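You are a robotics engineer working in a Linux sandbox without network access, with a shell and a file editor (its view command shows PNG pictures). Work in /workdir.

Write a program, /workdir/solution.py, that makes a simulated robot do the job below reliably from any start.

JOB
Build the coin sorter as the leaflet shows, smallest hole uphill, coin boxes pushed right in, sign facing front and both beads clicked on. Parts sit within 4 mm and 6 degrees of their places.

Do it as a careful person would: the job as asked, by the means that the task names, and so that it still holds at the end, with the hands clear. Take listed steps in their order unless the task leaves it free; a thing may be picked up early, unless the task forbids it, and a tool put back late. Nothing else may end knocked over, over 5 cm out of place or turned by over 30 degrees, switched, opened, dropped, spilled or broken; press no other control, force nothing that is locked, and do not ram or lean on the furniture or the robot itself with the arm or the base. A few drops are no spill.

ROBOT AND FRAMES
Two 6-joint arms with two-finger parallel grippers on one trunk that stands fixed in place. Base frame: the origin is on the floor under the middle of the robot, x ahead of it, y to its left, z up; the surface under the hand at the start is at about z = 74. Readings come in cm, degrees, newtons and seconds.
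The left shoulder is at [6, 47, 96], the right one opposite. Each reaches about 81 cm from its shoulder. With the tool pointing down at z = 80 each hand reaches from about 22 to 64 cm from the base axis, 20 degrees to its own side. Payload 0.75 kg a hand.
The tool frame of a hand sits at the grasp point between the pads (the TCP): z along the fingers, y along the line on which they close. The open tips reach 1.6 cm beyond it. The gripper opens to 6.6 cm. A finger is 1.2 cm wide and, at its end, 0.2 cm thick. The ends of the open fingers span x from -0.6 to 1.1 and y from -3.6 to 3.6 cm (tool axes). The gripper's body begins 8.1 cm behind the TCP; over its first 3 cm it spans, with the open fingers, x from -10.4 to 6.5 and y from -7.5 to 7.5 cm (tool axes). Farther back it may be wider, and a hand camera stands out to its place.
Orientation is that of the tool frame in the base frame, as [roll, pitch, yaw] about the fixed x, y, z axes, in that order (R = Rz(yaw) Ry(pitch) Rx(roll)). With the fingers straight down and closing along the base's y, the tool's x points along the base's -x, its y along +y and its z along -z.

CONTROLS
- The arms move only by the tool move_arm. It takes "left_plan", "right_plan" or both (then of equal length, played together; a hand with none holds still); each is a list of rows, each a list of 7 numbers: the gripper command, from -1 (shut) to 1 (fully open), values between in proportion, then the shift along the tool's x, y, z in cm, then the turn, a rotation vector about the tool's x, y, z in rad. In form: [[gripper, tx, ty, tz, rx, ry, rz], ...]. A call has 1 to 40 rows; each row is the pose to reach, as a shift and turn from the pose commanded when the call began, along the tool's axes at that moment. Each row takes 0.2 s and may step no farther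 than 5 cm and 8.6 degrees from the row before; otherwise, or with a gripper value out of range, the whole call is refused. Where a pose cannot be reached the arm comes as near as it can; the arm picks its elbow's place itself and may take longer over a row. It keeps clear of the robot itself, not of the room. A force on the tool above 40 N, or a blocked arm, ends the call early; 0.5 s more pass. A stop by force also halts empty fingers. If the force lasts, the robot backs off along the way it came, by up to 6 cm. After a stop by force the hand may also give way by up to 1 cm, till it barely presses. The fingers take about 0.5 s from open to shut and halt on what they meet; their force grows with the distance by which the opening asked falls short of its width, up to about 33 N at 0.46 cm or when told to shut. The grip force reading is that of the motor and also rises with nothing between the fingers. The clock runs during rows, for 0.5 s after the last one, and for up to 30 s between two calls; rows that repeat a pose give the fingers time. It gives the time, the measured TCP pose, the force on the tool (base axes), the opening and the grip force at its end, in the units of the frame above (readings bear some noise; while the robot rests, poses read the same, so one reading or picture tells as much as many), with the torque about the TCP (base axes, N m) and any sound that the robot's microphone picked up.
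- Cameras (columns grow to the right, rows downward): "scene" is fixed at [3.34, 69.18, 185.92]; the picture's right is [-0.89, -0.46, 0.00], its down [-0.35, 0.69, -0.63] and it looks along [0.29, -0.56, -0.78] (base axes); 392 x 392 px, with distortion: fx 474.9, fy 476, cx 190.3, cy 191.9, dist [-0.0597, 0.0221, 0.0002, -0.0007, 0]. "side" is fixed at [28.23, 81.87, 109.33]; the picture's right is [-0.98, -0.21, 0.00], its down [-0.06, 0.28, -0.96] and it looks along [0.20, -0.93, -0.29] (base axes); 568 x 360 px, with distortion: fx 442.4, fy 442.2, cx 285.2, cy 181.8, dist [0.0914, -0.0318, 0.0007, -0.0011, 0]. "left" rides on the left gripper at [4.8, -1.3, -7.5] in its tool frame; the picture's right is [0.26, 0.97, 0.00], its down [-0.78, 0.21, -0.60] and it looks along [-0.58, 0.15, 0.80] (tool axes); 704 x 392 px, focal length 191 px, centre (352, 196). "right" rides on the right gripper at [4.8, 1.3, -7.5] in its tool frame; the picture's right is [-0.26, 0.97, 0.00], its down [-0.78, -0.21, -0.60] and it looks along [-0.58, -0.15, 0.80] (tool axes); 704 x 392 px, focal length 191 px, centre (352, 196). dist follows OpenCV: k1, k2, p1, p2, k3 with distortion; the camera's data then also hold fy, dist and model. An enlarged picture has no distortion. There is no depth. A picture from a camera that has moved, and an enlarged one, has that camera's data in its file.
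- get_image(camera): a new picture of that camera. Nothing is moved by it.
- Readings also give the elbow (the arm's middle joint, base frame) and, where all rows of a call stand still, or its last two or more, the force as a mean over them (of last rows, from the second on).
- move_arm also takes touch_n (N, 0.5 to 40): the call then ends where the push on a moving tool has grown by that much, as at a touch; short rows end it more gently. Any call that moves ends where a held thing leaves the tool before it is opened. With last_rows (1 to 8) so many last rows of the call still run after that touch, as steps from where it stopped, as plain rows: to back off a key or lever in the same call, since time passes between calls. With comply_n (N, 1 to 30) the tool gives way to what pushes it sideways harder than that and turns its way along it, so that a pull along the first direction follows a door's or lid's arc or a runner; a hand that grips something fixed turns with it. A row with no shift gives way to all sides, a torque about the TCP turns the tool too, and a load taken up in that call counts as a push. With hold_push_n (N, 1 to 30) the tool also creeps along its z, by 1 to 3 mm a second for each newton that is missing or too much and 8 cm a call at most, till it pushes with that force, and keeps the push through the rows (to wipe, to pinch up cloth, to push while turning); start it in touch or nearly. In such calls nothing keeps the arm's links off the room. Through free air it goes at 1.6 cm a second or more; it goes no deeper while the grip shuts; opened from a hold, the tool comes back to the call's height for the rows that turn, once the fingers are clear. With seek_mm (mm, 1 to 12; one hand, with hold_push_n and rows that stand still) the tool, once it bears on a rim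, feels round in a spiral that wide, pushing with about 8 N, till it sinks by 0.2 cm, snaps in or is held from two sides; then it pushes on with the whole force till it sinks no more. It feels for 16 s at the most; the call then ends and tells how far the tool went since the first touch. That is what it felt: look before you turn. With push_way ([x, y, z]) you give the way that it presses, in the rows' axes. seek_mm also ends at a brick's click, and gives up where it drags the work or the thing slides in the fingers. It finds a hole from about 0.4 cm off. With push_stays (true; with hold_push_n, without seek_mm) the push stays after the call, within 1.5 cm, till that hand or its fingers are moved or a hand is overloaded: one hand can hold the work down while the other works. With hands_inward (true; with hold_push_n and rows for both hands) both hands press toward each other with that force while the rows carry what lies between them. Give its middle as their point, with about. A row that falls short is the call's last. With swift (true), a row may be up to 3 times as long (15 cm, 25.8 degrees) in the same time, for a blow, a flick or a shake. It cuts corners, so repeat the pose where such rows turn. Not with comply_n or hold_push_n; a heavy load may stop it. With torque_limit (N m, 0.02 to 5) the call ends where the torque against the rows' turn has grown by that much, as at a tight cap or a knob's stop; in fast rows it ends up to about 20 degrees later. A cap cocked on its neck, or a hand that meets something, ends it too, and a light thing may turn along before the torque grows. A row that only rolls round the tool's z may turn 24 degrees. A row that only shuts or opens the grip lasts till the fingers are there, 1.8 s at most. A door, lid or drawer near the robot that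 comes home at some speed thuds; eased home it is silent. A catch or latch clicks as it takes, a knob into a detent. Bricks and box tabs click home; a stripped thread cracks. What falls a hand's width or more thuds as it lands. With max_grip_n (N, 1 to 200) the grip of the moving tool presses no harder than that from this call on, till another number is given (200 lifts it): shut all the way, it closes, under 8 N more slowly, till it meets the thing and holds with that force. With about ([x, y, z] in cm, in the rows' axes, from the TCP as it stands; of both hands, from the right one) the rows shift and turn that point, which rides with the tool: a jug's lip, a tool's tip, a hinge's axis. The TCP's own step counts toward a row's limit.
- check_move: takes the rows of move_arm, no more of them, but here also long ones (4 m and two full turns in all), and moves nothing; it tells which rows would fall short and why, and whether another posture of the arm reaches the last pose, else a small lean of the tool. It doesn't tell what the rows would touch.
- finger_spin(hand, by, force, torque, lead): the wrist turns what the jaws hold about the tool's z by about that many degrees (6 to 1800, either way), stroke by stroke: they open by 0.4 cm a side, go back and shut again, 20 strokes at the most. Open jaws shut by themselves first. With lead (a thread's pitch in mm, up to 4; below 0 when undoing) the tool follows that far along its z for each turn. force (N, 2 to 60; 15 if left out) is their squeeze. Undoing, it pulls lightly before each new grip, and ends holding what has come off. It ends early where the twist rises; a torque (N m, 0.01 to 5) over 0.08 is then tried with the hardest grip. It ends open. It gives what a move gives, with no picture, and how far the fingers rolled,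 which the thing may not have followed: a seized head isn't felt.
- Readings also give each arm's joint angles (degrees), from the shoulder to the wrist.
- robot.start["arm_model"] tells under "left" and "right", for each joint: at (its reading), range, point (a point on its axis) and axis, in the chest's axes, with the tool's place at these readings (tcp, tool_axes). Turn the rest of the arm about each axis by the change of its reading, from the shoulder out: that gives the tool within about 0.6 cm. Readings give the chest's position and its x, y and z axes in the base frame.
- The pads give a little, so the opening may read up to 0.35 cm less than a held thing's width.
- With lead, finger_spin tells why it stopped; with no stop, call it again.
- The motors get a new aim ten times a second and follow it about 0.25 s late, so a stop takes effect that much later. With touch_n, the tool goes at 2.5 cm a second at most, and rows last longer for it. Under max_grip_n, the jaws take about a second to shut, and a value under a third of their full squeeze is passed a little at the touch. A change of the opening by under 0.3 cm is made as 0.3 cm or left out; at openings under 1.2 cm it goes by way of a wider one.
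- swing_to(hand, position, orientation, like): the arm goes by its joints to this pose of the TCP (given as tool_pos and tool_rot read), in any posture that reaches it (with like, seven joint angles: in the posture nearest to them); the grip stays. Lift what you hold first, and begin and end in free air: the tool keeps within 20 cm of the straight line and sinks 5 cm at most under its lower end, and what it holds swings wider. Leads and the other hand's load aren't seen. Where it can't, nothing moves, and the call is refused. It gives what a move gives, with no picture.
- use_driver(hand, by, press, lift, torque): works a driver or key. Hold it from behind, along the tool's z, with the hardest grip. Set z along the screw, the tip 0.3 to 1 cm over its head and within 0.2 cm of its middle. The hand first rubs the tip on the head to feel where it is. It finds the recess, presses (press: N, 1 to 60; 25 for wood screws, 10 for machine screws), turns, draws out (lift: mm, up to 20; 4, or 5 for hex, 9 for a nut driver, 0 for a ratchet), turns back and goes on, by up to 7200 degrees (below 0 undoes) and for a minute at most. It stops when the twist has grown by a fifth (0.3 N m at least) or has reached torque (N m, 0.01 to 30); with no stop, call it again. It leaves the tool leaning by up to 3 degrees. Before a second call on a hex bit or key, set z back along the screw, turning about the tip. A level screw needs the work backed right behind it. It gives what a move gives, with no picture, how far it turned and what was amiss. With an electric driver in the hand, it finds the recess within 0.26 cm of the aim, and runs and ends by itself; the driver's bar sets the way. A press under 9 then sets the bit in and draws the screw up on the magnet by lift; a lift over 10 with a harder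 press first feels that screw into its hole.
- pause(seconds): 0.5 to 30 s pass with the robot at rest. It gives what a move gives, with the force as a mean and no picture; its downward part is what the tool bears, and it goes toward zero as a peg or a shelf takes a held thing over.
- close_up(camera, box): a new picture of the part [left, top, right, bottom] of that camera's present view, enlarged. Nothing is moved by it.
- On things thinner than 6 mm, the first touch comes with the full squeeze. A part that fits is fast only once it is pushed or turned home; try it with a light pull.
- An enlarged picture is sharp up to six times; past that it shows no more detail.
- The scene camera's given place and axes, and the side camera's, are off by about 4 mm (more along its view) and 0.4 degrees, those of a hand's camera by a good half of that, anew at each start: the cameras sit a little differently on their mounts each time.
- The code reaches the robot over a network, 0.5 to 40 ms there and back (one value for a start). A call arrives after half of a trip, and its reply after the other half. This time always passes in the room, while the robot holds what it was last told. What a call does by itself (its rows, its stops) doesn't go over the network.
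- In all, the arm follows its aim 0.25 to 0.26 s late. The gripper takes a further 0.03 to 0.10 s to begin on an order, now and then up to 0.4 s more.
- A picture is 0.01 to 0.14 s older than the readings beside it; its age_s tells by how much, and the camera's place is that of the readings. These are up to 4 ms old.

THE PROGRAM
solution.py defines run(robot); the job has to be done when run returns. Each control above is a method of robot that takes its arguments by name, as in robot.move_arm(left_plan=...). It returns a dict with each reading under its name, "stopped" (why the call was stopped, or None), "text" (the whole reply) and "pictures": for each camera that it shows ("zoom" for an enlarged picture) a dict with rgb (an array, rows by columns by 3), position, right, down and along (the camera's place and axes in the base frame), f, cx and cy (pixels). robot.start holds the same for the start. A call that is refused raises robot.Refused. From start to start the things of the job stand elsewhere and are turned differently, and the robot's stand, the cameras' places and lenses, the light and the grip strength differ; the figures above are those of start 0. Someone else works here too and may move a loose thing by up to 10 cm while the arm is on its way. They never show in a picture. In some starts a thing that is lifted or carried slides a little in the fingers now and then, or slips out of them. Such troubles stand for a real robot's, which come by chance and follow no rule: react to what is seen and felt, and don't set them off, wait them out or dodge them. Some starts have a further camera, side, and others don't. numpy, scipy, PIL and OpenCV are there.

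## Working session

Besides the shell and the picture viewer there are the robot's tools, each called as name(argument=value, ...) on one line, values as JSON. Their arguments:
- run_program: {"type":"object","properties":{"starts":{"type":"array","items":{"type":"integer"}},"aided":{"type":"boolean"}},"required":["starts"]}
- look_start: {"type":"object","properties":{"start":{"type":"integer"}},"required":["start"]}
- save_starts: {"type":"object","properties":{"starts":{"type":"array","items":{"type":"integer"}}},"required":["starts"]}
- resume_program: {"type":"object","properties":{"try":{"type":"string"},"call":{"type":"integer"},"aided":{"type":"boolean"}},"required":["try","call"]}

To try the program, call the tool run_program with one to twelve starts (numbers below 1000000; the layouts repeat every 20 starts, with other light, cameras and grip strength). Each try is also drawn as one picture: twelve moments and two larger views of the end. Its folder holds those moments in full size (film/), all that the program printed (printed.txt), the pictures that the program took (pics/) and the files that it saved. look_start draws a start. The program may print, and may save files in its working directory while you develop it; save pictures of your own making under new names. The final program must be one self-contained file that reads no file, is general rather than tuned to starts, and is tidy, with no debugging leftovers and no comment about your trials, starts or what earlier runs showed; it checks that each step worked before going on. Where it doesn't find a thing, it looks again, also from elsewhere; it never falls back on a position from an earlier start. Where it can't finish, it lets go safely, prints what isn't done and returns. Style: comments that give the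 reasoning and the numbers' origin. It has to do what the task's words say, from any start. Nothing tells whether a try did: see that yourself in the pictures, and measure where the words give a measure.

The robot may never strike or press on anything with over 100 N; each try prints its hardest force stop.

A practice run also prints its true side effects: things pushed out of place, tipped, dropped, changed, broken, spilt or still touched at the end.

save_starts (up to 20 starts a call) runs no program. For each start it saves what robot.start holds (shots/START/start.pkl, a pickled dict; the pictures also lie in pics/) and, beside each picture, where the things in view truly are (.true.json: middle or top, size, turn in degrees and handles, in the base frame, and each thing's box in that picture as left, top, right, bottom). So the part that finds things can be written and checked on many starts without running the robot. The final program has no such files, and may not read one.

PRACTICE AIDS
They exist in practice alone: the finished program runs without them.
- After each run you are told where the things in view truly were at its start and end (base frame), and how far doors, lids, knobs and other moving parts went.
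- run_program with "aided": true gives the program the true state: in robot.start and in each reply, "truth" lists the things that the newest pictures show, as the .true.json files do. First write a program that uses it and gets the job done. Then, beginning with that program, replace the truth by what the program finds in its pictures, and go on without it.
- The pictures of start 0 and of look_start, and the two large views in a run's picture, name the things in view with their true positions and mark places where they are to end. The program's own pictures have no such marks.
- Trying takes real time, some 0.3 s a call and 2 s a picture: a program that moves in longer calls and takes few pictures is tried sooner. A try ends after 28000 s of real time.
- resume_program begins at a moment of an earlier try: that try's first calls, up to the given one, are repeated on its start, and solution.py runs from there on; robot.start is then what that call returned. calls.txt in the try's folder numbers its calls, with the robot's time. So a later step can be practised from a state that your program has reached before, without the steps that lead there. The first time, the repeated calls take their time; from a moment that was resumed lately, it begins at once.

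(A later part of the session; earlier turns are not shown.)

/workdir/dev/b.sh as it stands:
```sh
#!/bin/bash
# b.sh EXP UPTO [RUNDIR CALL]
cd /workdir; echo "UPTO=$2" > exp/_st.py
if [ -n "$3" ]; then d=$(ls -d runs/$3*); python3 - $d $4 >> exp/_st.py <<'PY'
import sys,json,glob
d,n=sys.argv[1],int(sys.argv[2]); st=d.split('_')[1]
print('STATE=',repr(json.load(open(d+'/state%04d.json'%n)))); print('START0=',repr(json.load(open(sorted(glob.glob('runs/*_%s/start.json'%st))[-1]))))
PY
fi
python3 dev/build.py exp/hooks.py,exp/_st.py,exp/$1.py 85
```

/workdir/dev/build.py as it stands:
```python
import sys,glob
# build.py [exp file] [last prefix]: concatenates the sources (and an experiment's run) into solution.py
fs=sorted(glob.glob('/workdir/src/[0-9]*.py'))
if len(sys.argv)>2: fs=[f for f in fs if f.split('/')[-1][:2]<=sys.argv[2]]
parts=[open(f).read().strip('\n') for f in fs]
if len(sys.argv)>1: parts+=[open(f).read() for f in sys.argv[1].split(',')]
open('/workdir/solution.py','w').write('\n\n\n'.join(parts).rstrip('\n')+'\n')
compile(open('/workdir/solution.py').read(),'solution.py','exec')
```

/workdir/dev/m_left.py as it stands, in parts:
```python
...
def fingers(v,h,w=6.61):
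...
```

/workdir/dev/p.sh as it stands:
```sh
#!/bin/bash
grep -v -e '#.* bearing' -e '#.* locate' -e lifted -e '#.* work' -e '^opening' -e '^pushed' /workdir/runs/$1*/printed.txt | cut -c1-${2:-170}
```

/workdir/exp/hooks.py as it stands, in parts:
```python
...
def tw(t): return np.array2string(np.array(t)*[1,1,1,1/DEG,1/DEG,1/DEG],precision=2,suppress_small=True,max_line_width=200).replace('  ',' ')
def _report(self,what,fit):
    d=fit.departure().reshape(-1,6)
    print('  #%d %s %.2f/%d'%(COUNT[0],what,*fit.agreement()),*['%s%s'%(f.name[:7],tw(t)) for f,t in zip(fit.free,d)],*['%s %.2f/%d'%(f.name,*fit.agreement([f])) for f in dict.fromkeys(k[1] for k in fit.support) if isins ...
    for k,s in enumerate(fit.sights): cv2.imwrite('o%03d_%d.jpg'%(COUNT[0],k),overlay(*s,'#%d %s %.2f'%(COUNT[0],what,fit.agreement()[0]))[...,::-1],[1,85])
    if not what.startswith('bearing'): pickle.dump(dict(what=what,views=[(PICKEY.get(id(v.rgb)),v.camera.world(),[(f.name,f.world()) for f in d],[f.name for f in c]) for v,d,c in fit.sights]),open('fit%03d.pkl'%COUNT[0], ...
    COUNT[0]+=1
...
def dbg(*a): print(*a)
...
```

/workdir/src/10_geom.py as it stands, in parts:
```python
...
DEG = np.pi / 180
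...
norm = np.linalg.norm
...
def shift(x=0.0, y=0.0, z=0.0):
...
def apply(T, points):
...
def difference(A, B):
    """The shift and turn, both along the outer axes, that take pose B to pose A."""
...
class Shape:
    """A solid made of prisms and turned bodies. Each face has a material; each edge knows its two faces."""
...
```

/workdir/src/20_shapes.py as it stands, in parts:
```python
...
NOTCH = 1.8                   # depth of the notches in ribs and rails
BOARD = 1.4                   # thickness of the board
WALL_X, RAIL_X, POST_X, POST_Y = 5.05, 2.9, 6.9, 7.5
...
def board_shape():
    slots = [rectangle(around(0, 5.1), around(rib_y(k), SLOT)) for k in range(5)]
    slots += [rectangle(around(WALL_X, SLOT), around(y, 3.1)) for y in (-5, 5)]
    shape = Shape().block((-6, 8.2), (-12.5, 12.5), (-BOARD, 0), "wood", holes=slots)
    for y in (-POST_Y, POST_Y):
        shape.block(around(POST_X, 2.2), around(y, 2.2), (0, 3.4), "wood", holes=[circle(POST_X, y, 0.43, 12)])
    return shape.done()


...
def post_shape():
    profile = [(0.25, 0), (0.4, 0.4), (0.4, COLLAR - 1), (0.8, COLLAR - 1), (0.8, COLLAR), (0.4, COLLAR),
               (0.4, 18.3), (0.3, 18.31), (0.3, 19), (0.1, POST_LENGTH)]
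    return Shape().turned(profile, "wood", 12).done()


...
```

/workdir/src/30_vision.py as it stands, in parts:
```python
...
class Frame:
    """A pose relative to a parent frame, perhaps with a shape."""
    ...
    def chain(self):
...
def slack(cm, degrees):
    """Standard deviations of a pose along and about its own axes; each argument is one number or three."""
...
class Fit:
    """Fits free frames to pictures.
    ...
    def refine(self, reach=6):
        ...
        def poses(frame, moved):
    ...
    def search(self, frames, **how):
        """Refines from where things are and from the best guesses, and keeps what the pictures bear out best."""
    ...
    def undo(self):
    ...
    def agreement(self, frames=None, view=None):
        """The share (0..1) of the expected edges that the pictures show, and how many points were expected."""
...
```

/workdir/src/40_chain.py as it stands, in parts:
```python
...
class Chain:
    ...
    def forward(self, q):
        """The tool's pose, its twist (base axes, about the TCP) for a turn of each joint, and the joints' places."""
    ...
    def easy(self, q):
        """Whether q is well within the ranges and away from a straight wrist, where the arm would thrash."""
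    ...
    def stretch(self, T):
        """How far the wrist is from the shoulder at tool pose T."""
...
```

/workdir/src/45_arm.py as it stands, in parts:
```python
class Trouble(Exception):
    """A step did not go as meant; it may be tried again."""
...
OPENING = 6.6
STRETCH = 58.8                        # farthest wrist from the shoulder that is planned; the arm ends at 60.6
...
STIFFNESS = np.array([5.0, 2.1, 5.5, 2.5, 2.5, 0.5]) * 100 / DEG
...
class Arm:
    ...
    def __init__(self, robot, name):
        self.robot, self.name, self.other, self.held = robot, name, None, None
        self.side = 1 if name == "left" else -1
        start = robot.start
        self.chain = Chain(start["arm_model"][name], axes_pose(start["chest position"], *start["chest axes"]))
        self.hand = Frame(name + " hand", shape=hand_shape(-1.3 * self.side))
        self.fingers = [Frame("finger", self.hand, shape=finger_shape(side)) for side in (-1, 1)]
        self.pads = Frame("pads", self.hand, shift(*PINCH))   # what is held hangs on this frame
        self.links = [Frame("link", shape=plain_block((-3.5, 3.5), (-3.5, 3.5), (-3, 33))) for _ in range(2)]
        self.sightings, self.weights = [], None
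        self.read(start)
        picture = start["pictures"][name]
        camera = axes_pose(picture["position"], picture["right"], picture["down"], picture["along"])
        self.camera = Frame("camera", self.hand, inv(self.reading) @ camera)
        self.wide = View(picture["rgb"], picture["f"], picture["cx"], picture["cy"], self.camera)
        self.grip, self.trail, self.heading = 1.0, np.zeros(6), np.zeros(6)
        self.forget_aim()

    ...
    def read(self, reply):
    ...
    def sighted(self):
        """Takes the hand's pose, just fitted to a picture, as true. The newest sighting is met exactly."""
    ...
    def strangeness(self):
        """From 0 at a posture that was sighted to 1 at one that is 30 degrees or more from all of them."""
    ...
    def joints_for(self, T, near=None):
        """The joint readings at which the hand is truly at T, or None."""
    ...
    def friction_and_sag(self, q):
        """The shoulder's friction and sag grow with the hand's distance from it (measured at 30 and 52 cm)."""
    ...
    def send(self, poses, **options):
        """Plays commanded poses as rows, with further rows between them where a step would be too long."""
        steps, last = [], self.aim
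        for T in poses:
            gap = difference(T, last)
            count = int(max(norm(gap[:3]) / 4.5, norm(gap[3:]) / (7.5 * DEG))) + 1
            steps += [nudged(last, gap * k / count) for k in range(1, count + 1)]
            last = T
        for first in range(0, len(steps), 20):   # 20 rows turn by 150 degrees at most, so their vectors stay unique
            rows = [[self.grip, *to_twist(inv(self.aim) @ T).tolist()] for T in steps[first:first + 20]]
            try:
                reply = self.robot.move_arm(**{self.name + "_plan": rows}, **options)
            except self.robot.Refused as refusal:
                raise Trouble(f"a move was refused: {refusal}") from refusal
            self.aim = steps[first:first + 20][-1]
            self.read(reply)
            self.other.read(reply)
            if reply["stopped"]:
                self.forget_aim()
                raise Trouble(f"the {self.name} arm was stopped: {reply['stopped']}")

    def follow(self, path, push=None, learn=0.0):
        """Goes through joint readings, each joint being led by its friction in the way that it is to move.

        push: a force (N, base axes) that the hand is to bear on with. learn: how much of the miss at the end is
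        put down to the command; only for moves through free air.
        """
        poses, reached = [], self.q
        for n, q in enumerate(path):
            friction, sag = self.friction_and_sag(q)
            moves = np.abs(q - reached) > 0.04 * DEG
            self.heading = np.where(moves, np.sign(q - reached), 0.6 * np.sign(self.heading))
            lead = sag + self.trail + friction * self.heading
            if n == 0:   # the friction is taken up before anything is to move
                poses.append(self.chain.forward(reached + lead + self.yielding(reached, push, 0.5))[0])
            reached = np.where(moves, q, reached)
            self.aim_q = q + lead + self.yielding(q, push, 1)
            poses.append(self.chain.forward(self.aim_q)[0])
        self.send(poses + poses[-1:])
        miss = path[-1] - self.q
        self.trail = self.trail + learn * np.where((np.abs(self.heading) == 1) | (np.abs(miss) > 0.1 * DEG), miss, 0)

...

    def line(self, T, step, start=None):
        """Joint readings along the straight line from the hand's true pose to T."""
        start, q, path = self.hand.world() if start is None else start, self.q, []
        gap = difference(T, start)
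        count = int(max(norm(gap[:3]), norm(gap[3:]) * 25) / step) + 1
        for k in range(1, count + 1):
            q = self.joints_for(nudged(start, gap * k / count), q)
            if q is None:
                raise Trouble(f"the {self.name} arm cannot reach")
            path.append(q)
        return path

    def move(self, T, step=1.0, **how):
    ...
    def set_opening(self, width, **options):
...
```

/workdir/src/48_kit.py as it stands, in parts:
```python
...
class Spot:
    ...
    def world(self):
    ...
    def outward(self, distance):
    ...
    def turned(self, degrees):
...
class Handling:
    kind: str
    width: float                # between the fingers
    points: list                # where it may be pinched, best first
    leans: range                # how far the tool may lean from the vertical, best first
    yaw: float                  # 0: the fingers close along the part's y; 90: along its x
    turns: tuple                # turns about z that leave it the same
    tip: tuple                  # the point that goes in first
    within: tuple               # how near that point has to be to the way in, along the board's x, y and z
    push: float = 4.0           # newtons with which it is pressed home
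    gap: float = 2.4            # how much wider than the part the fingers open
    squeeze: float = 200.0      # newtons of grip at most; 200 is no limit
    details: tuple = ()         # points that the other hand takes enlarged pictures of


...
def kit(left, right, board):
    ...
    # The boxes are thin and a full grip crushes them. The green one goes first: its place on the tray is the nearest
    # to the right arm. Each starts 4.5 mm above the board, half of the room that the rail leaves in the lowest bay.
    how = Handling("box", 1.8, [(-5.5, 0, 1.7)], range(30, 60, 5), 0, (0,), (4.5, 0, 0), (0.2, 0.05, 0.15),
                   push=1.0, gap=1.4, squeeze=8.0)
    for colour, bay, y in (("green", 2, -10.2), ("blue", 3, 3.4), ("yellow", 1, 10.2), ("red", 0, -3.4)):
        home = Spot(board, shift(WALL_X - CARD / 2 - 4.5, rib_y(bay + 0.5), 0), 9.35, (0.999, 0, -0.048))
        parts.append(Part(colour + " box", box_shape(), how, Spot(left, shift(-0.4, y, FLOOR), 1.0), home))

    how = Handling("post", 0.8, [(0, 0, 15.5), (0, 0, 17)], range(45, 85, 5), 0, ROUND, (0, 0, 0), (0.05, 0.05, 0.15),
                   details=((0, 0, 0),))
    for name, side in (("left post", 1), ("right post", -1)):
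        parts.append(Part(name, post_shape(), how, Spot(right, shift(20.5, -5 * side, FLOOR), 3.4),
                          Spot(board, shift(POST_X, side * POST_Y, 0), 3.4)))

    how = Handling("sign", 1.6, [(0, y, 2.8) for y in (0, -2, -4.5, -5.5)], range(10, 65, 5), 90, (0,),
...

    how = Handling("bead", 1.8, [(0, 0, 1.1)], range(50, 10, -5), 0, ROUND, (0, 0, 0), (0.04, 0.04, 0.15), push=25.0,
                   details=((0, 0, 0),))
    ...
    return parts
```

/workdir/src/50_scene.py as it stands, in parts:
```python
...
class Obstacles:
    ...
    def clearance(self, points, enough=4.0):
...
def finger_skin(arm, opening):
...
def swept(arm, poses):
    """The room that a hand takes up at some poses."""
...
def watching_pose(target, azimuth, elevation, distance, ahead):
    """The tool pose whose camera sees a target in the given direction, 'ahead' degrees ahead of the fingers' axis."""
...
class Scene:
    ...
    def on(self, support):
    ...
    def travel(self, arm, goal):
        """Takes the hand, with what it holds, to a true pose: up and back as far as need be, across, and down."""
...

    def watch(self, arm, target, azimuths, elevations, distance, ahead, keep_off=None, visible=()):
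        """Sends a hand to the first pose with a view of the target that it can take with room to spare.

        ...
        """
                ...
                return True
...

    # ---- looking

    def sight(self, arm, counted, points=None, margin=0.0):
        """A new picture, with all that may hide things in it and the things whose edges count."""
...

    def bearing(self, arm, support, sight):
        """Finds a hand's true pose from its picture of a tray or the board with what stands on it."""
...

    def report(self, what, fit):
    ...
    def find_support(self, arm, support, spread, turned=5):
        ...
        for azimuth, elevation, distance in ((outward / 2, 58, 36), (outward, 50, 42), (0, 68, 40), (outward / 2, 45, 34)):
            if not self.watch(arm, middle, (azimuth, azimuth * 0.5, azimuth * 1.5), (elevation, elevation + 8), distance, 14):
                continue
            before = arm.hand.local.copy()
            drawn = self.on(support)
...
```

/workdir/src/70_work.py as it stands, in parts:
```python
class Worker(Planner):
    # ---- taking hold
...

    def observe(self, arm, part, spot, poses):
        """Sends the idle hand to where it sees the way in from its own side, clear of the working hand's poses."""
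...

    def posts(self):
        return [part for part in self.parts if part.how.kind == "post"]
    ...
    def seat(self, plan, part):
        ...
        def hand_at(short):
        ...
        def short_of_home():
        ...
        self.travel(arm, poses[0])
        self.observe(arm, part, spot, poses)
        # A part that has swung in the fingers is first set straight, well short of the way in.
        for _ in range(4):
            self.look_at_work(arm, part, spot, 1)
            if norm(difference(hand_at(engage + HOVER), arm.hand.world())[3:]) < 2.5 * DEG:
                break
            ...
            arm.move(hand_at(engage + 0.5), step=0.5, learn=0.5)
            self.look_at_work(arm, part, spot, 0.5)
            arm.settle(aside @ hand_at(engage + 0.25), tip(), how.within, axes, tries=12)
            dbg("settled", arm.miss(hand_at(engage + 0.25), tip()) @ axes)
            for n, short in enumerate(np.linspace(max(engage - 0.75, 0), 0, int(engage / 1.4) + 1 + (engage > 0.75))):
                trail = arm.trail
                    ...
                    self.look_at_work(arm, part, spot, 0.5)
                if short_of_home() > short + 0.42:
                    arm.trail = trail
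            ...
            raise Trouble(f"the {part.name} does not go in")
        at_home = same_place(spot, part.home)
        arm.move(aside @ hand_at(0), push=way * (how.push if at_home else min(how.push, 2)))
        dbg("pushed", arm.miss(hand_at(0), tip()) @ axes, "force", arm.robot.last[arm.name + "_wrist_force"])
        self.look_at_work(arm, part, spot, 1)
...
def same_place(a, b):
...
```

```bash
cd /workdir; python3 - <<'EOF'
p='src/20_shapes.py'; s=open(p).read()
s=s.replace("BOARD = 1.4                   # thickness of the board","BOARD = 1.65                  # height of the board's top face; the board is 1.4 thick")
s=s.replace("(-BOARD, 0), \"wood\", holes=slots)","(-1.4, 0), \"wood\", holes=slots)")
s=s.replace("profile = [(0.25, 0), (0.4, 0.4),","profile = [(0.26, 0), (0.4, 0.3),").replace('Shape().turned(profile, "wood", 12)','Shape().turned(profile, "wood", 16)')
open(p,'w').write(s)

p='src/48_kit.py'; s=open(p).read()
s=s.replace("ROUND, (0, 0, 0), (0.05, 0.05, 0.15),","ROUND, (0, 0, 0), (0.06, 0.06, 0.2),")
open(p,'w').write(s)

p='src/50_scene.py'; s=open(p).read()
a=s.index("    def watch("); b=s.index("    # ---- looking")
s=s[:a]+'''    def station(self, arm, target, azimuths, elevations, distances, ahead, keep_off=None, visible=()):
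        """The first pose with a view of the target that a hand can take with room to spare, or None.

        keep_off: the room that the other hand is going to need. visible: points that nothing may hide.
        """
        obstacles, things = self.obstacles(arm), self.obstacles(arm.other, other_arm=False)
        skin = np.vstack([arm.hand.shape.skin, finger_skin(arm, OPENING)])
        for distance, elevation, azimuth in itertools.product(distances, elevations, azimuths):
            T = watching_pose(target, azimuth, elevation, distance, ahead)
            points, lens = apply(T, skin), (T @ arm.camera.local)[:3, 3]
            rays = [point + np.arange(2, distance)[:, None] * (lens - point) / distance for point in visible]
            if (arm.chain.stretch(T) < STRETCH - 2 and obstacles.clearance(points) >= 4
                    and (keep_off is None or keep_off.clearance(points, 7) >= 7)
                    and all(things.clearance(ray) > 0.5 and keep_off.clearance(ray) > 0.3 for ray in rays)
                    and arm.chain.easy(arm.joints_for(T))):
                return T
        return None

    def stand_at(self, arm, station):
        if norm(difference(station, arm.hand.world()) / slack(2, 5)) > 1:
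            self.travel(arm, station)
        if not arm.held and arm.grip < 1:
            arm.set_opening(OPENING)

'''+s[b:]
s=s.replace("""            if not self.watch(arm, middle, (azimuth, azimuth * 0.5, azimuth * 1.5), (elevation, elevation + 8), distance, 14):
                continue
""","""            station = self.station(arm, middle, azimuth * np.array([1, 0.5, 1.5]), (elevation, elevation + 8), [distance], 14)
            if station is None:
                continue
            self.stand_at(arm, station)
""")
s=s.replace("""    def bearing(self""","""    def kept(self, arm, sights):
        \"\"\"Hangs a hand's sights on a stand-in for it, so that the hand may move on. Gives the stand-in.\"\"\"
        stand_in = Frame("stand-in", None, arm.hand.world())
        for view, drawn, _ in sights:
            view.camera = Frame("camera", stand_in, arm.camera.local)
            drawn[:] = [Frame(f.name, stand_in, f.local, f.shape) if f in arm.fingers else f for f in drawn]
        return stand_in

    def bearing(self""")
open(p,'w').write(s)

p='src/70_work.py'; s=open(p).read()
a=s.index("    def observe("); b=s.index("    def posts(")
s=s[:a]+'''    def stations(self, arm, part, spot, poses):
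        """Where the idle hand is to watch the way in from: its own side, clear of the working hand's poses."""
        entry = shift(*spot.outward(spot.engage)) @ spot.world()
        eye, room, tip = arm.other, swept(arm, poses), apply(entry, part.how.tip)
        azimuths, distances = arm.side * np.array([50, 65, 35, 80]), (30, 36, 44, 52)
        details = [apply(entry, point) for point in part.how.details]
        found = [self.station(eye, tip, azimuths, (50, 40, 60, 30), distances, 20, room, details) if details else None]
        if found[0] is None:
            found = [self.station(eye, tip, azimuths, (40, 30, 50, 60), distances, 20, room)]
        # The hand that holds a post sees nothing of its lower end, so the depth has to come from a second view.
        if part.how.kind == "post":
            found.append(self.station(eye, tip + [0, 0, 9], arm.side * np.array([15, 25, 5]), (30, 40, 20), distances, 20, room))
        if found[0] is None:
            raise Trouble(f"the {eye.name} hand finds no place to watch from")
        dbg("stations", [None if T is None else (T @ eye.camera.local)[:3, 3] - tip for T in found])
        return [T for T in found if T is not None]

    def look_at_work(self, arm, part, spot, stations, doubt):
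        """Fits both hands and the part in the fingers to pictures from both hands."""
        region = np.vstack([apply(T, part.shape.points) for T in (part.world(), spot.world())])
        eye, counted, sights, free = arm.other, self.on(spot.support) + [part], [], {}
        for station in sorted(stations, key=lambda T: norm(difference(T, eye.hand.world()))):
            self.stand_at(eye, station)
            seen = [self.sight(eye, counted, region, 3 + 2 * eye.strangeness())]
            if not self.bearing(eye, spot.support, seen[0]):
                raise Trouble(f"the {spot.support.name} is not where it was")
            eye.sighted()
            seen += [self.sight(eye, counted, apply(part.world(), [point]), 4) for point in part.how.details]
            free[self.kept(eye, seen)] = slack(0.2, 0.4)
            sights += seen
        # The working hand's own view may be all but filled by the part; then the other's has to do.
        strange = arm.strangeness()
        sights.append(self.sight(arm, counted, region, 3 + 2 * strange))
        self.bearing(arm, spot.support, sights[-1])
        free[arm.hand] = slack(0.15 + 0.5 * strange, 0.3 + 1.2 * strange)
        free[arm.pads] = doubt * slack((0.2, 0.06, 0.2), (0.8, 2.0, 0.8))
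        free.update({other: PLAY for other in counted[1:-1] if other.parent is spot.support})
        fit = Fit(sights, free).refine(8)
        if doubt >= 1 or fit.agreement([part])[0] < 0.68:
            # The part may have slid or swung between the fingers.
            fit.undo()
            moved = [(view, drawn, counted if view.camera is arm.camera else [part]) for view, drawn, _ in sights]
            wide = {arm.hand: free[arm.hand], arm.pads: slack((0.5, 0.06, 0.5), (0.8, 7, 0.8))}
            self.report("search " + part.name, Fit(moved, wide).search([arm.hand, arm.pads]))
            fit = Fit(sights, free).refine(8)
        self.report("work " + part.name, fit)
        if fit.agreement([part])[0] < 0.5:
            raise Trouble(f"the {part.name} is not seen in the fingers")
        arm.sighted()

'''+s[b:]
s=s.replace("class Worker(Planner):","PLAY = slack((0.04, 0.04, 0.015), 0.2)   # how far a part may have moved in its slots since it was last seen\n\n\nclass Worker(Planner):")
s=s.replace("        self.observe(arm, part, spot, poses)\n","        stations = self.stations(arm, part, spot, poses)\n")
s=s.replace("self.look_at_work(arm, part, spot, 1)\n            if norm","self.look_at_work(arm, part, spot, stations, 1)\n            if norm")
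s=s.replace("self.look_at_work(arm, part, spot, 0.5)","self.look_at_work(arm, part, spot, stations, 0.5)")
s=s.replace("self.look_at_work(arm, part, spot, 1)","self.look_at_work(arm, part, spot, stations[:1], 1)")
s=s.replace("np.linspace(max(engage - 0.75, 0), 0, int(engage / 1.4) + 1 + (engage > 0.75))","np.linspace(max(engage - 0.5, 0), 0, int(engage / 1.4) + 1 + (engage > 0.5))")
s=s.replace("if short_of_home() > short + 0.42:","if short_of_home() > short + (0.45 if n else 0.33):")
open(p,'w').write(s)
p='exp/hooks.py'; s=open(p).read()
s=s.replace("for f,t in zip(fit.free,d)]","for f,t in zip(fit.free,d) if not(what.startswith('work') and isinstance(f,Part) or f.name=='stand-in')]").replace("isinstance(f,Part) and (f in fit.free or","isinstance(f,Part) and (f in fit.free and not what.startswith('work') or")
open(p,'w').write(s)
EOF
dev/b.sh e5 19
```

```text
(no output)
```

run_program(starts=[0])

```text
start 0: the program ran to its end; ended at 1908 s after 1236 calls; force stops 0; side effects: cs bead1 is still touched; picture: runs/024_start0/film.png
truly, at the start (base frame, cm): stop wall middle [38.4, -37.7, 77.7], turned -85.0 degrees; upright rib middle [56.0, 18.7, 81.0], turned -90.0 degrees; upright rib middle [56.0, 33.7, 80.5], turned -90.0 degrees; upright rib middle [56.0, 13.7, 80.1], turned -90.0 degrees; upright rib middle [56.0, 23.7, 79.6], turned -90.0 degrees; upright rib middle [56.0, 28.7, 79.6], turned -90.0 degrees; holed ramp middle [32.9, -38.2, 75.6], turned -85.0 degrees; side rail middle [53.7, -36.2, 80.0], turned -85.0 degrees; side rail middle [48.9, -36.7, 80.0], turned -85.0 degrees; coin slot block middle [33.2, 29.7, 75.6], turned 0.0 degrees; coin box middle [43.7, 20.3, 76.1], turned -90.0 degrees; coin box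 middle [43.7, 33.9, 76.1], turned -90.0 degrees; coin box middle [43.7, 13.5, 76.1], turned -90.0 degrees; coin box middle [43.7, 27.1, 76.1], turned -90.0 degrees; sign post middle [58.3, -30.8, 84.1], turned -85.0 degrees; sign post middle [59.3, -40.8, 84.1], turned -85.0 degrees
truly, at the end (base frame, cm): stop wall middle [53.7, -6.1, 77.5], turned -90.0 degrees; upright rib middle [48.6, 4.3, 80.8], turned -90.0 degrees; upright rib middle [48.6, -0.9, 80.3], turned -90.0 degrees; upright rib middle [48.6, -6.1, 79.9], turned -91.0 degrees; upright rib middle [48.6, -11.2, 79.4], turned -90.0 degrees; upright rib middle [48.5, -16.5, 79.4], turned -90.0 degrees; holed ramp middle [48.6, -4.5, 85.2], turned -90.0 degrees; side rail middle [45.7, -5.2, 84.9], turned -90.0 degrees; side rail middle [51.5, -5.2, 84.9], turned -90.0 degrees; coin slot block middle [48.7, 4.4, 90.0], turned -91.0 degrees; coin box middle [48.0, 1.7, 77.4], turned -90.0 degrees; coin box middle [47.9, -3.6, 77.4], turned -91.0 degrees; coin box middle [47.9, -8.6, 77.4], turned -90.0 degrees; coin box middle [47.9, -13.9, 77.4], turned -90.0 degrees; sign post middle [55.5, -13.5, 85.4], turned -137.0 degrees; sign post middle [55.6, 1.5, 85.5], turned -76.0 degrees
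 #521 bearing 0.74/170 left ha[ 0.03 -0.06 0.1 -0.08 -0.1  0.19] board[ 0.01 0.04 0.  -0.  0.  0.06]
  #522 bearing 0.88/699 right h[ 0.06 0.03 0.05 -0.05 -0.09 0.02] board[ 0.01 -0.01 0.  -0.  0.  -0.01]
  #523 work right bead 0.85/1180 right h[-0.  -0.01 -0.02 -0.01 0.01 -0.02] pads[ 0.  -0.  -0.01 -0.02 -0.07 0. ] right bead 0.94/150
settled [0.04 0.1  0.23]
 in 0.82 [ 0.03  0.15 -0.17]
 in 0.0 [0.11 0.25 0.62]
  #524 bearing 0.70/171 left ha[-0.  -0.1  0.24 -0.14 -0.09 0.3 ] board[-0.01 0.1  0.  -0.  0.  0.1 ]
  #525 bearing 0.86/663 right h[ 0.04 0.03 0.01 0.03 -0.23 0.09] board[ 0.01 0.  0.  -0.  0.  0.07]
  #526 work right bead 0.84/1138 right h[-0.01 -0.01 -0.03 -0.01 0.01 -0.04] pads[ 0.02 0.  -0.03 -0.07 0.1  0.04] right bead 0.95/152
settled [ 0.   -0.15  0.11]
 in 0.82 [-0.03  0.   -0.19]
 in 0.0 [0.04 0.03 0.62]
  #527 bearing 0.72/170 left ha[ 0.06 0.17 -0.07 0.16 -0.17 -0.11] board[-0.04 -0.1 -0.  0.  -0.  0.09]
  #528 bearing 0.84/640 right h[-0.08 0.  -0.02 -0.04 0.18 -0.18] board[-0.01 -0.01 -0.  0.  0.  -0.12]
  #529 work right bead 0.82/1148 right h[ 0.03 -0.02 0.03 -0.09 -0.08 0.02] pads[-0.  0.  0.02 -0.02 0.18 -0. ] right bead 0.92/153
settled [0.08 0.18 0.22]
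 in 0.82 [0.14 0.23 0.48]
  #530 bearing 0.76/171 left ha[ 0.01 0.07 0.04 0.14 -0.21 -0.25] board[-0.03 -0.02 0.  0.  -0.  -0.07]
  #531 bearing 0.87/671 right h[-0.  -0.06 -0.01 -0.15 0.25 -0.03] board[-0.02 0.02 -0.  0.  -0.  -0.1 ]
  #532 work right bead 0.84/1154 right h[ 0.01 0.02 0.02 0.01 -0.07 0.01] pads[-0.01 -0.  0.02 -0.04 -0.03 0.02] right bead 0.94/153
settled [-0.12 -0.09  0.01]
 in 0.82 [-0.07  0.03  0.48]
  #533 bearing 0.74/167 left ha[ 0.05 0.01 0.03 0.05 -0.08 0.13] board[ 0.  -0.01 0.  0.  0.  0.13]
  #534 bearing 0.88/652 right h[-0.03 0.01 0.  0.06 -0.05 -0.07] board[ 0.  -0.01 -0.  0.  0.  -0.01]
  #535 work right bead 0.84/1131 right h[ 0.02 0.  0.01 0.01 -0.06 0.02] pads[-0.  -0.  0.  -0.  0.04 -0.02] right bead 0.93/154
settled [ 0.04 -0.15  0.11]
 in 0.82 [ 0.19 -0.07 -0.16]
 in 0.0 [ 0.36 -0.02  0.63]
  #536 bearing 0.72/165 left ha[ 0.02 -0.01 -0.01 0.12 -0.01 0.21] board[ 0.01 -0.  0.  -0.  0.  0.23]
  #537 bearing 0.86/664 right h[ 0.  0.01 -0.03 0.03 0.04 0.03] board[ 0.01 0.01 -0.  0.  0.  0.05]
  #538 work right bead 0.84/1161 right h[-0.  -0.02 0.04 -0.11 -0.03 -0.01] pads[ 0.01 0.  -0.01 0.02 0.02 -0.04] right bead 0.94/154
settled [-0.11  0.08  0.02]
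 in 0.82 [-0.08  0.13 -0.09]
 in 0.0 [0.02 0.25 0.63]
TROUBLE the right bead does not go in
```

```bash
cd /workdir; dev/p.sh 024 150 | grep -v search | awk '/^==/{printf "\n%s | ", $0} /^settled/{printf "S"} /^seen|^left at/{printf " %s", $0} /checkpoint|TEXT|TROUBLE/{printf " %s", $0}' | cut -c1-250; dev/p.sh 024 170 | grep -v search | sed -n '/== left post/,$p' | head -90
```

```text
 -- checkpoint 23 clock 33 cpu 5
== stop wall right lean 35 [0.  0.  3.4] to [5.05 0.   0.  ] | S seen [ 0.05 -0.02 0.01 -0.3  0.41 -0.05] left at [ 0.03 -0.  -0.  -0.09 0.25 -0.14] -- checkpoint 55 clock 86 cpu 10
== rib 5 left lean 55 [0.   0.   5.49] to [0.  5.2 0. ] | SSSS seen [-0.05 0.03 0.  -0.2 -0.1 -0.33] left at [ 0.13 -0.02 -0.01 -0.45 0.2 -0.27] -- checkpoint 130 clock 200 cpu 19
== rib 5 right lean 45 [0.   0.   5.49] to [  0.  -10.4   0. ] | S seen [-0.01 0.03 0.05 -0.25 -0.23 0.07] left at [ 0.01 -0.03 -0.01 0.1  0.17 -0.33] -- checkpoint 168 clock 270 cpu 25
== rib 4 left lean 55 [0.  0.  6.4] to [0.  5.2 0. ] | S seen [-0.03 0.03 0.03 0.48 -0.07 -0.25] left at [ 0.08 -0.  -0.01 0.23 0.03 -0.19] -- checkpoint 213 clock 348 cpu 31
== rib 4 right lean 45 [0.  0.  6.4] to [ 0.  -5.2  0. ] | S seen [ 0.04 -0.04 0.02 -0.36 -0.2 -0.04] left at [ 0.07 -0.05 0.  -0.5 -0.07 0.09] -- checkpoint 252 clock 417 cpu 37
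== rib 3 left lean 55 [0.   0.   7.32] to [0.  5.2 0. ] | S seen [ 0.07 -0.04 0.02 0.17 -0.34 0. ] left at [ 0.07 -0.04 -0.02 -0.55 0.08 0.02] -- checkpoint 289 clock 478 cpu 43
== rib 3 right lean 45 [0.   0.   7.32] to [0. 0. 0.] | S seen [-0.02 -0.03 0.01 0.09 -0.28 0.02] left at [ 0.05 -0.05 -0.01 -0.47 -0.03 0.38] -- checkpoint 323 clock 538 cpu 49
== rib 2 left lean 55 [0.   0.   8.24] to [0.  5.2 0. ] | SS seen [ 0.02 -0.01 -0.07 -0.02 -0.06 -0.57] left at [ 0.  -0.02 -0.01 -0.4  0.11 0.35] -- checkpoint 374 clock 621 cpu 54
== rib 1 left lean 35 [0.   0.   9.15] to [ 0.  10.4  0. ] | S seen [-0.08 -0.05 -0.01 -0.62 0.09 -0.04] left at [ 0.01 -0.03 -0.02 -0.45 -0.13 -0.25] -- checkpoint 407 clock 668 cpu 61
== ramp right lean 25 [0.   0.9  0.45] to [0.   1.78 9.09] | S seen [-0.01 0.11 0.02 -0.26 -0.37 0.06] left at [ 0.01 0.22 0.07 -0.1 -0.18 0.27] -- checkpoint 452 clock 742 cpu 67
== back rail right lean 30 [ 0.   -2.6   2.59] to [2.9  0.   7.92] | S seen [ 0.  0.13 0.05 0.53 0.02 -0.07] left at [ 0.01 -0.01 0.02 -0.71 0.09 -0.12] -- checkpoint 489 clock 802 cpu 75
== front rail right lean 20 [ 0.   -7.8   1.67] to [-2.9   0.    7.92] | S seen [-0.01 0.  0.04 0.04 0.03 -0.05] left at [-0.02 0.05 0.01 -0.07 0.83 0.11] -- checkpoint 522 clock 856 cpu 84
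== slot block left lean 35 [0.  0.  1.3] to [ 0.   10.6  13.14] | SS seen [ 0.11 0.11 0.06 0.34 -1.1  0.19] left at [ 0.05 -0.08 0.03 0.09 0.88 0.38] -- checkpoint 572 clock 927 cpu 92
== green box left lean 50 [-5.5  0.   1.7] to [0.25 2.6  0.  ] | S seen [ 0.09 -0.03 0.05 0.32 -0.45 0.31] left at [ 0.05 -0.05 0.01 -0.15 -0.03 -0.26] -- checkpoint 617 clock 995 cpu 102
== green box right lean 40 [-5.5  0.   1.7] to [ 0.25 -2.6   0.  ] | S seen [ 0.11 0.05 0.03 -0.13 -0.28 -0. ] left at [ 0.08 0.04 0.03 -0.12 -0.71 -0.38] -- checkpoint 666 clock 1073 cpu 111
== blue box left lean 45 [-5.5  0.   1.7] to [0.25 7.8  0.  ] | S seen [ 0.09 -0.04 0.06 0.24 -0.09 0.64] left at [ 0.1 -0.08 -0.02 -0.19 0.38 0.26] -- checkpoint 715 clock 1156 cpu 122
== blue box right lean 45 [-5.5  0.   1.7] to [ 0.25 -7.8   0.  ] | S seen [ 0.07 -0.07 0.05 -0.28 -0.09 0.17] left at [ 0.06 -0.05 0.02 0.17 0.23 0.14] -- checkpoint 771 clock 1248 cpu 133
== yellow box left lean 45 [-5.5  0.   1.7] to [0.25 2.6  0.  ] | S seen [ 0.05 -0.03 0.05 -0.11 -0.21 0.13] left at [ 0.04 -0.07 -0.  -0.18 0.15 -0.43] -- checkpoint 819 clock 1330 cpu 142
== red box left lean 40 [-5.5  0.   1.7] to [0.25 7.8  0.  ] | S seen [ 0.04 0.06 0.02 -0.15 -0.08 -0.02] left at [ 0.02 0.02 0.01 -0.48 0.21 0.03] -- checkpoint 864 clock 1392 cpu 153
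== left post right lean 45 [ 0.   0.  15.5] to [6.9 7.5 0. ] | SS seen [ 0.07 -0.06 0.07 -0.9 -0.5 -0.22] left at [ 0.09 -0.09 0.01 -1.53 -0.84 -0.07] -- checkpoint 947 clock 1537 cpu 169
== right post right lean 45 [ 0.   0.  15.5] to [ 6.9 -7.5  0. ] | S seen [ 0.05 -0.02 0.03 -0.2 -0.2 -0.39] left at [0.01 0.02 0.  0.11 0.39 0.01] -- checkpoint 993 clock 1617 cpu 181
== sign right lean 50 [ 0.  -2.   2.8] to [ 6.9   0.   13.78] | S seen [ 0.17 0.08 0.05 0.22 -0.38 0.28] left at [ 0.06 0.05 0.04 -0.13 0.43 0.12] -- checkpoint 1052 clock 1697 cpu 199
== right bead right lean 50 [0.  0.  1.1] to [ 6.9  -7.5  18.18] | SSSSSSSSSS TROUBLE the right bead does not go in
== left post right lean 45 [ 0.   0.  15.5] to [6.9 7.5 0. ]
pinch miss [ 0.05  0.02 -0.  ]
stations [array([-5.15, 22.47, 19.16]), array([-26.04,  10.85,  19.13])]
settled [-0.04 -0.02  0.22]
 in 2.9 [0.17 0.34 0.36]
settled [ 0.05 -0.17  0.13]
 in 2.9 [-0.21 -0.2  -0.55]
 in 1.93 [-0.23 -0.31 -0.65]
 in 0.97 [0.02 0.04 0.05]
 in 0.0 [0.16 0.04 0.01]
seen [ 0.07 -0.06 0.07 -0.9 -0.5 -0.22]
left at [ 0.09 -0.09 0.01 -1.53 -0.84 -0.07]
-- checkpoint 947 clock 1537 cpu 169
== right post right lean 45 [ 0.   0.  15.5] to [ 6.9 -7.5  0. ]
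pinch miss [ 0.02 -0.05 -0.06]
stations [array([-7.01, 33.03, 28.16]), array([-35.04,  15.05,  30.87])]
settled [0.01 0.02 0.03]
 in 2.9 [-0.12 -0.05 -0.21]
 in 1.93 [-0.19 -0.08 -0.29]
 in 0.97 [-0.05  0.02 -0.05]
 in 0.0 [ 0.05 -0.06  0.06]
seen [ 0.05 -0.02 0.03 -0.2 -0.2 -0.39]
left at [0.01 0.02 0.  0.11 0.39 0.01]
-- checkpoint 993 clock 1617 cpu 181
== sign right lean 50 [ 0.  -2.   2.8] to [ 6.9   0.   13.78]
pinch miss [ 0.02 -0.01  0.07]
stations [array([-17.61,  19.16,  14.87])]
settled [ 0.02 -0.04 -0.09]
 in 5.22 [ 0.03 -0.09 -0.1 ]
 in 4.18 [ 0.08 -0.11  0.15]
 in 3.13 [-0.06  0.07 -0.11]
 in 2.09 [-0.06 -0.02  0.13]
 in 1.04 [ 0.05  0.02 -0.03]
 in 0.0 [0.05 0.   0.13]
seen [ 0.17 0.08 0.05 0.22 -0.38 0.28]
left at [ 0.06 0.05 0.04 -0.13 0.43 0.12]
-- checkpoint 1052 clock 1697 cpu 199
== right bead right lean 50 [0.  0.  1.1] to [ 6.9  -7.5  18.18]
pinch miss [-0.01  0.01  0.13]
stations [array([-17.61,  19.16,  14.87])]
settled [ 0.01  0.13 -0.15]
 in 0.82 [-0.05  0.03 -0.12]
 in 0.0 [0.03 0.09 0.62]
settled [ 0.04  0.03 -0.37]
 in 0.82 [ 0.02 -0.01 -0.06]
 in 0.0 [0.13 0.08 0.64]
settled [ 0.15 -0.    0.14]
 in 0.82 [0.17 0.07 0.5 ]
settled [-0.05 -0.01 -0.16]
 in 0.82 [-0.1   0.   -0.14]
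 in 0.0 [-0.02  0.1   0.67]
settled [0.04 0.1  0.23]
 in 0.82 [ 0.03  0.15 -0.17]
 in 0.0 [0.11 0.25 0.62]
settled [ 0.   -0.15  0.11]
 in 0.82 [-0.03  0.   -0.19]
 in 0.0 [0.04 0.03 0.62]
settled [0.08 0.18 0.22]
 in 0.82 [0.14 0.23 0.48]
settled [-0.12 -0.09  0.01]
 in 0.82 [-0.07  0.03  0.48]
settled [ 0.04 -0.15  0.11]
 in 0.82 [ 0.19 -0.07 -0.16]
 in 0.0 [ 0.36 -0.02  0.63]
settled [-0.11  0.08  0.02]
 in 0.82 [-0.08  0.13 -0.09]
 in 0.0 [0.02 0.25 0.63]
TROUBLE the right bead does not go in
```

View /workdir/runs/024_start0/film.png

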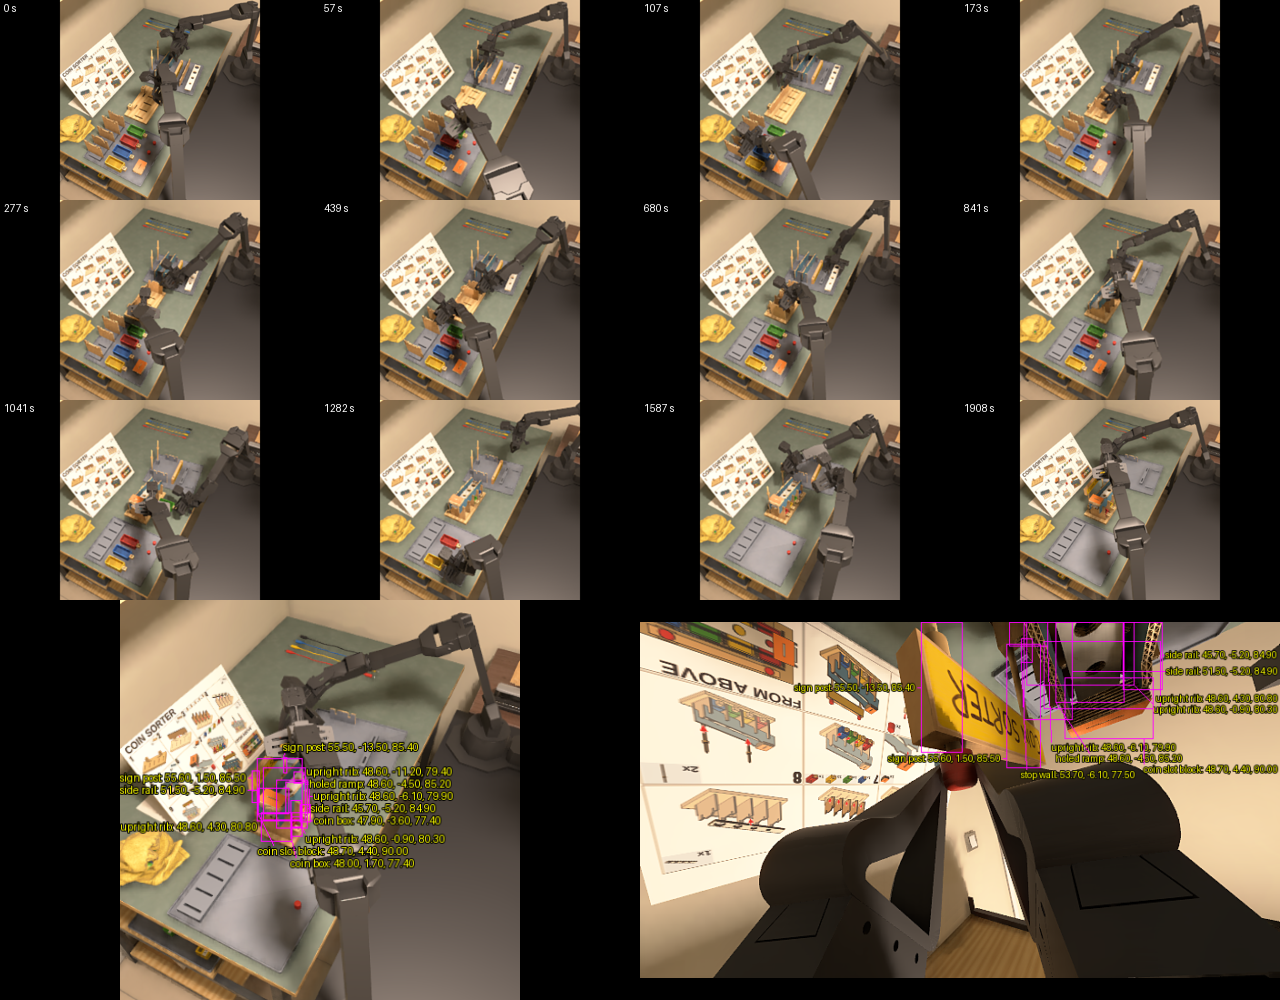

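```bash
cd /workdir; python3 - <<'EOF'
p='src/45_arm.py'; s=open(p).read()
a=s.index("    def follow("); b=s.index("    def line(")
s=s[:a]+'''    def follow(self, path, learn=0.0):
        """Goes through joint readings, each joint being led by its friction in the way that it is to move.

        learn: how much of the miss at the end is put down to the command; only for moves through free air.
        """
        poses, reached = [], self.q
        for n, q in enumerate(path):
            friction, sag = self.friction_and_sag(q)
            moves = np.abs(q - reached) > 0.04 * DEG
            self.heading = np.where(moves, np.sign(q - reached), 0.6 * np.sign(self.heading))
            lead = sag + self.trail + friction * self.heading
            if n == 0:   # the friction is taken up before anything is to move
                poses.append(self.chain.forward(reached + lead)[0])
            reached = np.where(moves, q, reached)
            self.aim_q = q + lead
            poses.append(self.chain.forward(self.aim_q)[0])
        self.send(poses + poses[-1:])
        miss = path[-1] - self.q
        self.trail = self.trail + learn * np.where((np.abs(self.heading) == 1) | (np.abs(miss) > 0.1 * DEG), miss, 0)

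    def press(self, T, force):
        """Bears on something at the true pose T with a force (N, base axes).

        The joints are springs of unlike stiffness, so a command that is merely too deep would also push sideways.
        Each joint is instead wound up by just its share of the force.
        """
        q = self.line(T, 5)[-1]
        friction, sag = self.friction_and_sag(q)
        wound = self.chain.forward(q)[1][:3].T @ force / STIFFNESS
        aim = q + sag + self.trail + wound + np.clip(3 * wound, -friction, friction)
        poses = [self.chain.forward(self.aim_q + share * (aim - self.aim_q))[0] for share in (0.33, 0.67, 1, 1)]
        self.aim_q = aim
        self.send(poses)

'''+s[b:]
s=s.replace("""            self.other.read(reply)
""","""            self.other.read(reply)
            self.clicks += "click" in reply["text"]
""")
s=s.replace("self.sightings, self.weights = [], None","self.sightings, self.weights, self.clicks = [], None, 0")
open(p,'w').write(s)

p='src/48_kit.py'; s=open(p).read()
s=s.replace("    details: tuple = () ","    snap: float = 0.0           # the last bit of the way, over which it has to be forced until it clicks\n    details: tuple = () ")
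s=s.replace("(0.04, 0.04, 0.15), push=25.0,","(0.06, 0.06, 0.15), snap=0.62,")
open(p,'w').write(s)

p='src/70_work.py'; s=open(p).read()
s=s.replace("np.linspace(max(engage - 0.5, 0), 0, int(engage / 1.4) + 1 + (engage > 0.5))","np.linspace(max(engage - 0.5, 0), how.snap, int(engage / 1.4) + 1 + (engage > 0.5))")
a=s.index("        at_home = same_place"); b=s.index("        dbg(\"pushed\"")
s=s[:a]+'''        if how.snap and same_place(spot, part.home):
            clicks, start = arm.clicks, arm.hand.world()
            for force in range(6, 34, 3):
                arm.press(start, way * force)
                dbg("press", force, arm.miss(hand_at(0), tip()) @ axes, tw(difference(arm.hand.world(), start)), "force", arm.robot.last[arm.name + "_wrist_force"], arm.opening)
                if arm.clicks > clicks:
                    dbg({k: v for k, v in arm.robot.last.items() if k not in ("pictures", "text") and not k.startswith(("left", "right"))})
                    break
            arm.press(arm.hand.world(), way * 2)
        else:
            arm.press(aside @ hand_at(0), way * how.push)
'''+s[b:]
open(p,'w').write(s)
EOF
dev/b.sh e5 19 024_start0 1052
```

```text
(no output)
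```

resume_program(try="024_start0", call=1052)

```text
start 0: the program ran to its end; ended at 1765 s after 43 calls; force stops 1, the hardest at 40 N; side effects: cs bead1 is still touched; cs sign is still touched; picture: runs/025_start0/film.png
truly, at the start (base frame, cm): stop wall middle [38.4, -37.7, 77.7], turned -85.0 degrees; upright rib middle [56.0, 18.7, 81.0], turned -90.0 degrees; upright rib middle [56.0, 33.7, 80.5], turned -90.0 degrees; upright rib middle [56.0, 13.7, 80.1], turned -90.0 degrees; upright rib middle [56.0, 23.7, 79.6], turned -90.0 degrees; upright rib middle [56.0, 28.7, 79.6], turned -90.0 degrees; holed ramp middle [32.9, -38.2, 75.6], turned -85.0 degrees; side rail middle [53.7, -36.2, 80.0], turned -85.0 degrees; side rail middle [48.9, -36.7, 80.0], turned -85.0 degrees; coin slot block middle [33.2, 29.7, 75.6], turned 0.0 degrees; coin box middle [43.7, 20.3, 76.1], turned -90.0 degrees; coin box middle [43.7, 33.9, 76.1], turned -90.0 degrees; coin box middle [43.7, 13.5, 76.1], turned -90.0 degrees; coin box middle [43.7, 27.1, 76.1], turned -90.0 degrees; sign post middle [58.3, -30.8, 84.1], turned -85.0 degrees; sign post middle [59.3, -40.8, 84.1], turned -85.0 degrees
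truly, at the end (base frame, cm): stop wall middle [53.7, -6.1, 77.5], turned -90.0 degrees; upright rib middle [48.6, 4.3, 80.8], turned -90.0 degrees; upright rib middle [48.6, -0.9, 80.3], turned -90.0 degrees; upright rib middle [48.6, -6.1, 79.9], turned -91.0 degrees; upright rib middle [48.6, -11.2, 79.4], turned -90.0 degrees; upright rib middle [48.5, -16.5, 79.4], turned -90.0 degrees; holed ramp middle [48.5, -4.5, 85.2], turned -90.0 degrees; side rail middle [45.7, -5.2, 84.9], turned -90.0 degrees; side rail middle [51.5, -5.2, 84.9], turned -90.0 degrees; coin slot block middle [48.7, 4.5, 90.0], turned -91.0 degrees; coin box middle [48.0, 1.7, 77.4], turned -90.0 degrees; coin box middle [48.0, -3.6, 77.4], turned -91.0 degrees; coin box middle [47.9, -8.6, 77.4], turned -90.0 degrees; coin box middle [47.9, -13.9, 77.4], turned -90.0 degrees; sign post middle [55.4, -13.5, 85.4], turned -136.0 degrees; sign post middle [55.7, 1.4, 85.4], turned -75.0 degrees
[ 0.01 0.  -0.  -0.  -0.  0.02]
  #502 locate right bead 0.82/360 right h[ 0.  0.03 0.05 0.12 -0.02 -0.01] right b[-0.07 0.03 -0.02 0.05 -0.43 0.01] right bead 0.95/46
  #503 bearing 0.75/307 right h[ 0.  0.04 0.08 0.36 -0.12 -0.01] left tr[ 0.  -0.01 0.  -0.  0.  0.04]
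  #504 locate right bead 0.77/301 right h[0.  0.01 0.02 0.06 0.01 0. ] right b[-0.  0.  -0.03 0.09 -0.1 -0.03] right bead 0.95/51
pinch miss [-0.    0.03  0.13]
opening 1.71 moved [-0.1  0.18 0.08 -0.68 -0.09 -0.06]
lifted, opening 1.71
stations [array([-17.61,  19.16,  14.87])]
  #505 bearing 0.69/202 left ha[ 0.02 0.33 -0.54 1.06 0.39 -0.87] board[-0.  -0.03 -0.  0.  -0.  0.02]
  #506 bearing 0.83/624 right h[ 0.2 -0.14 -0.1 -0.56 1.06 0.28] board[-0.  0.01 0.  -0.  -0.  -0. ]
  #507 search right bead 0.82/761 right h[-0.03 0.01 -0.05 0.12 0.19 0.07] pads[-0.19 -0.06 0.31 -0.  0.81 -0.2 ] right bead 0.81/132
  #508 work right bead 0.82/1125 right h[-0.04 -0.02 0.05 -0.12 0.02 -0.03] pads[ 0.08 0.01 -0.1 -0.04 -0.56 -0.02] right bead 0.93/132
  #509 bearing 0.71/170 left ha[-0.08 -0.13 0.22 -0.51 0.08 0.27] board[-0.02 0.13 0.  -0.  0.  -0.16]
  #510 bearing 0.86/692 right h[-0.05 0.04 0.07 0.07 0.  0.08] board[-0.  -0.02 0.  0.  -0.  0.01]
  #511 work right bead 0.84/1162 right h[-0.01 0.01 0.02 0.01 0.03 0.02] pads[ 0.03 0.01 -0.05 -0.01 -0.03 -0. ] right bead 0.93/151
settled [-0.01  0.01  0.21]
 in 0.82 [ 0.04  0.05 -0.13]
 in 0.62 [-0.02 -0.02  0.22]
press 6 [-0.09  0.03  0.61] [-0.05 0.05 -0.22 0.17 0.5 -0.28] force [-5.4, -2.9, 15.1] 1.71
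press 9 [-0.08  0.06  0.59] [-0.04 0.08 -0.25 0.31 0.56 -0.23] force [-6.0, -2.1, 16.5] 1.71
   TEXT 1090 ['heard: snap']
press 12 [-0.08  0.08  0.01] [-0.02 0.1 -0.83 0.16 1.1 -0.17] force [-7.8, -2.3, 18.4] 1.67
press 15 [-0.09  0.1  -0.04] [-0.03 0.11 -0.87 0.28 1.1 -0.29] force [1.4, -1.1, 25.2] 1.67
press 18 [-0.08  0.08 -0.07] [-0.02 0.09 -0.9  0.31 1.16 -0.31] force [-12.0, -4.3, 26.9] 1.67
press 21 [-0.08  0.07 -0.09] [-0.01 0.08 -0.92 0.41 1.32 -0.48] force [-5.5, -3.0, 32.2] 1.67
press 24 [-0.07  0.07 -0.12] [ 0.  0.07 -0.96 0.66 1.54 -0.49] force [-7.9, -4.0, 36.9] 1.67
   TEXT 1095 ['stopped in row 3 (right hand): the force on the tool passed its limit at 40 N (the readings are from after the stop); the commanded pose is now the measured one']
TROUBLE the right arm was stopped: stopped in row 3 (right hand): the force on the tool passed its limit at 40 N (the readings are from after the stop); the commanded pose is now the measured one
```

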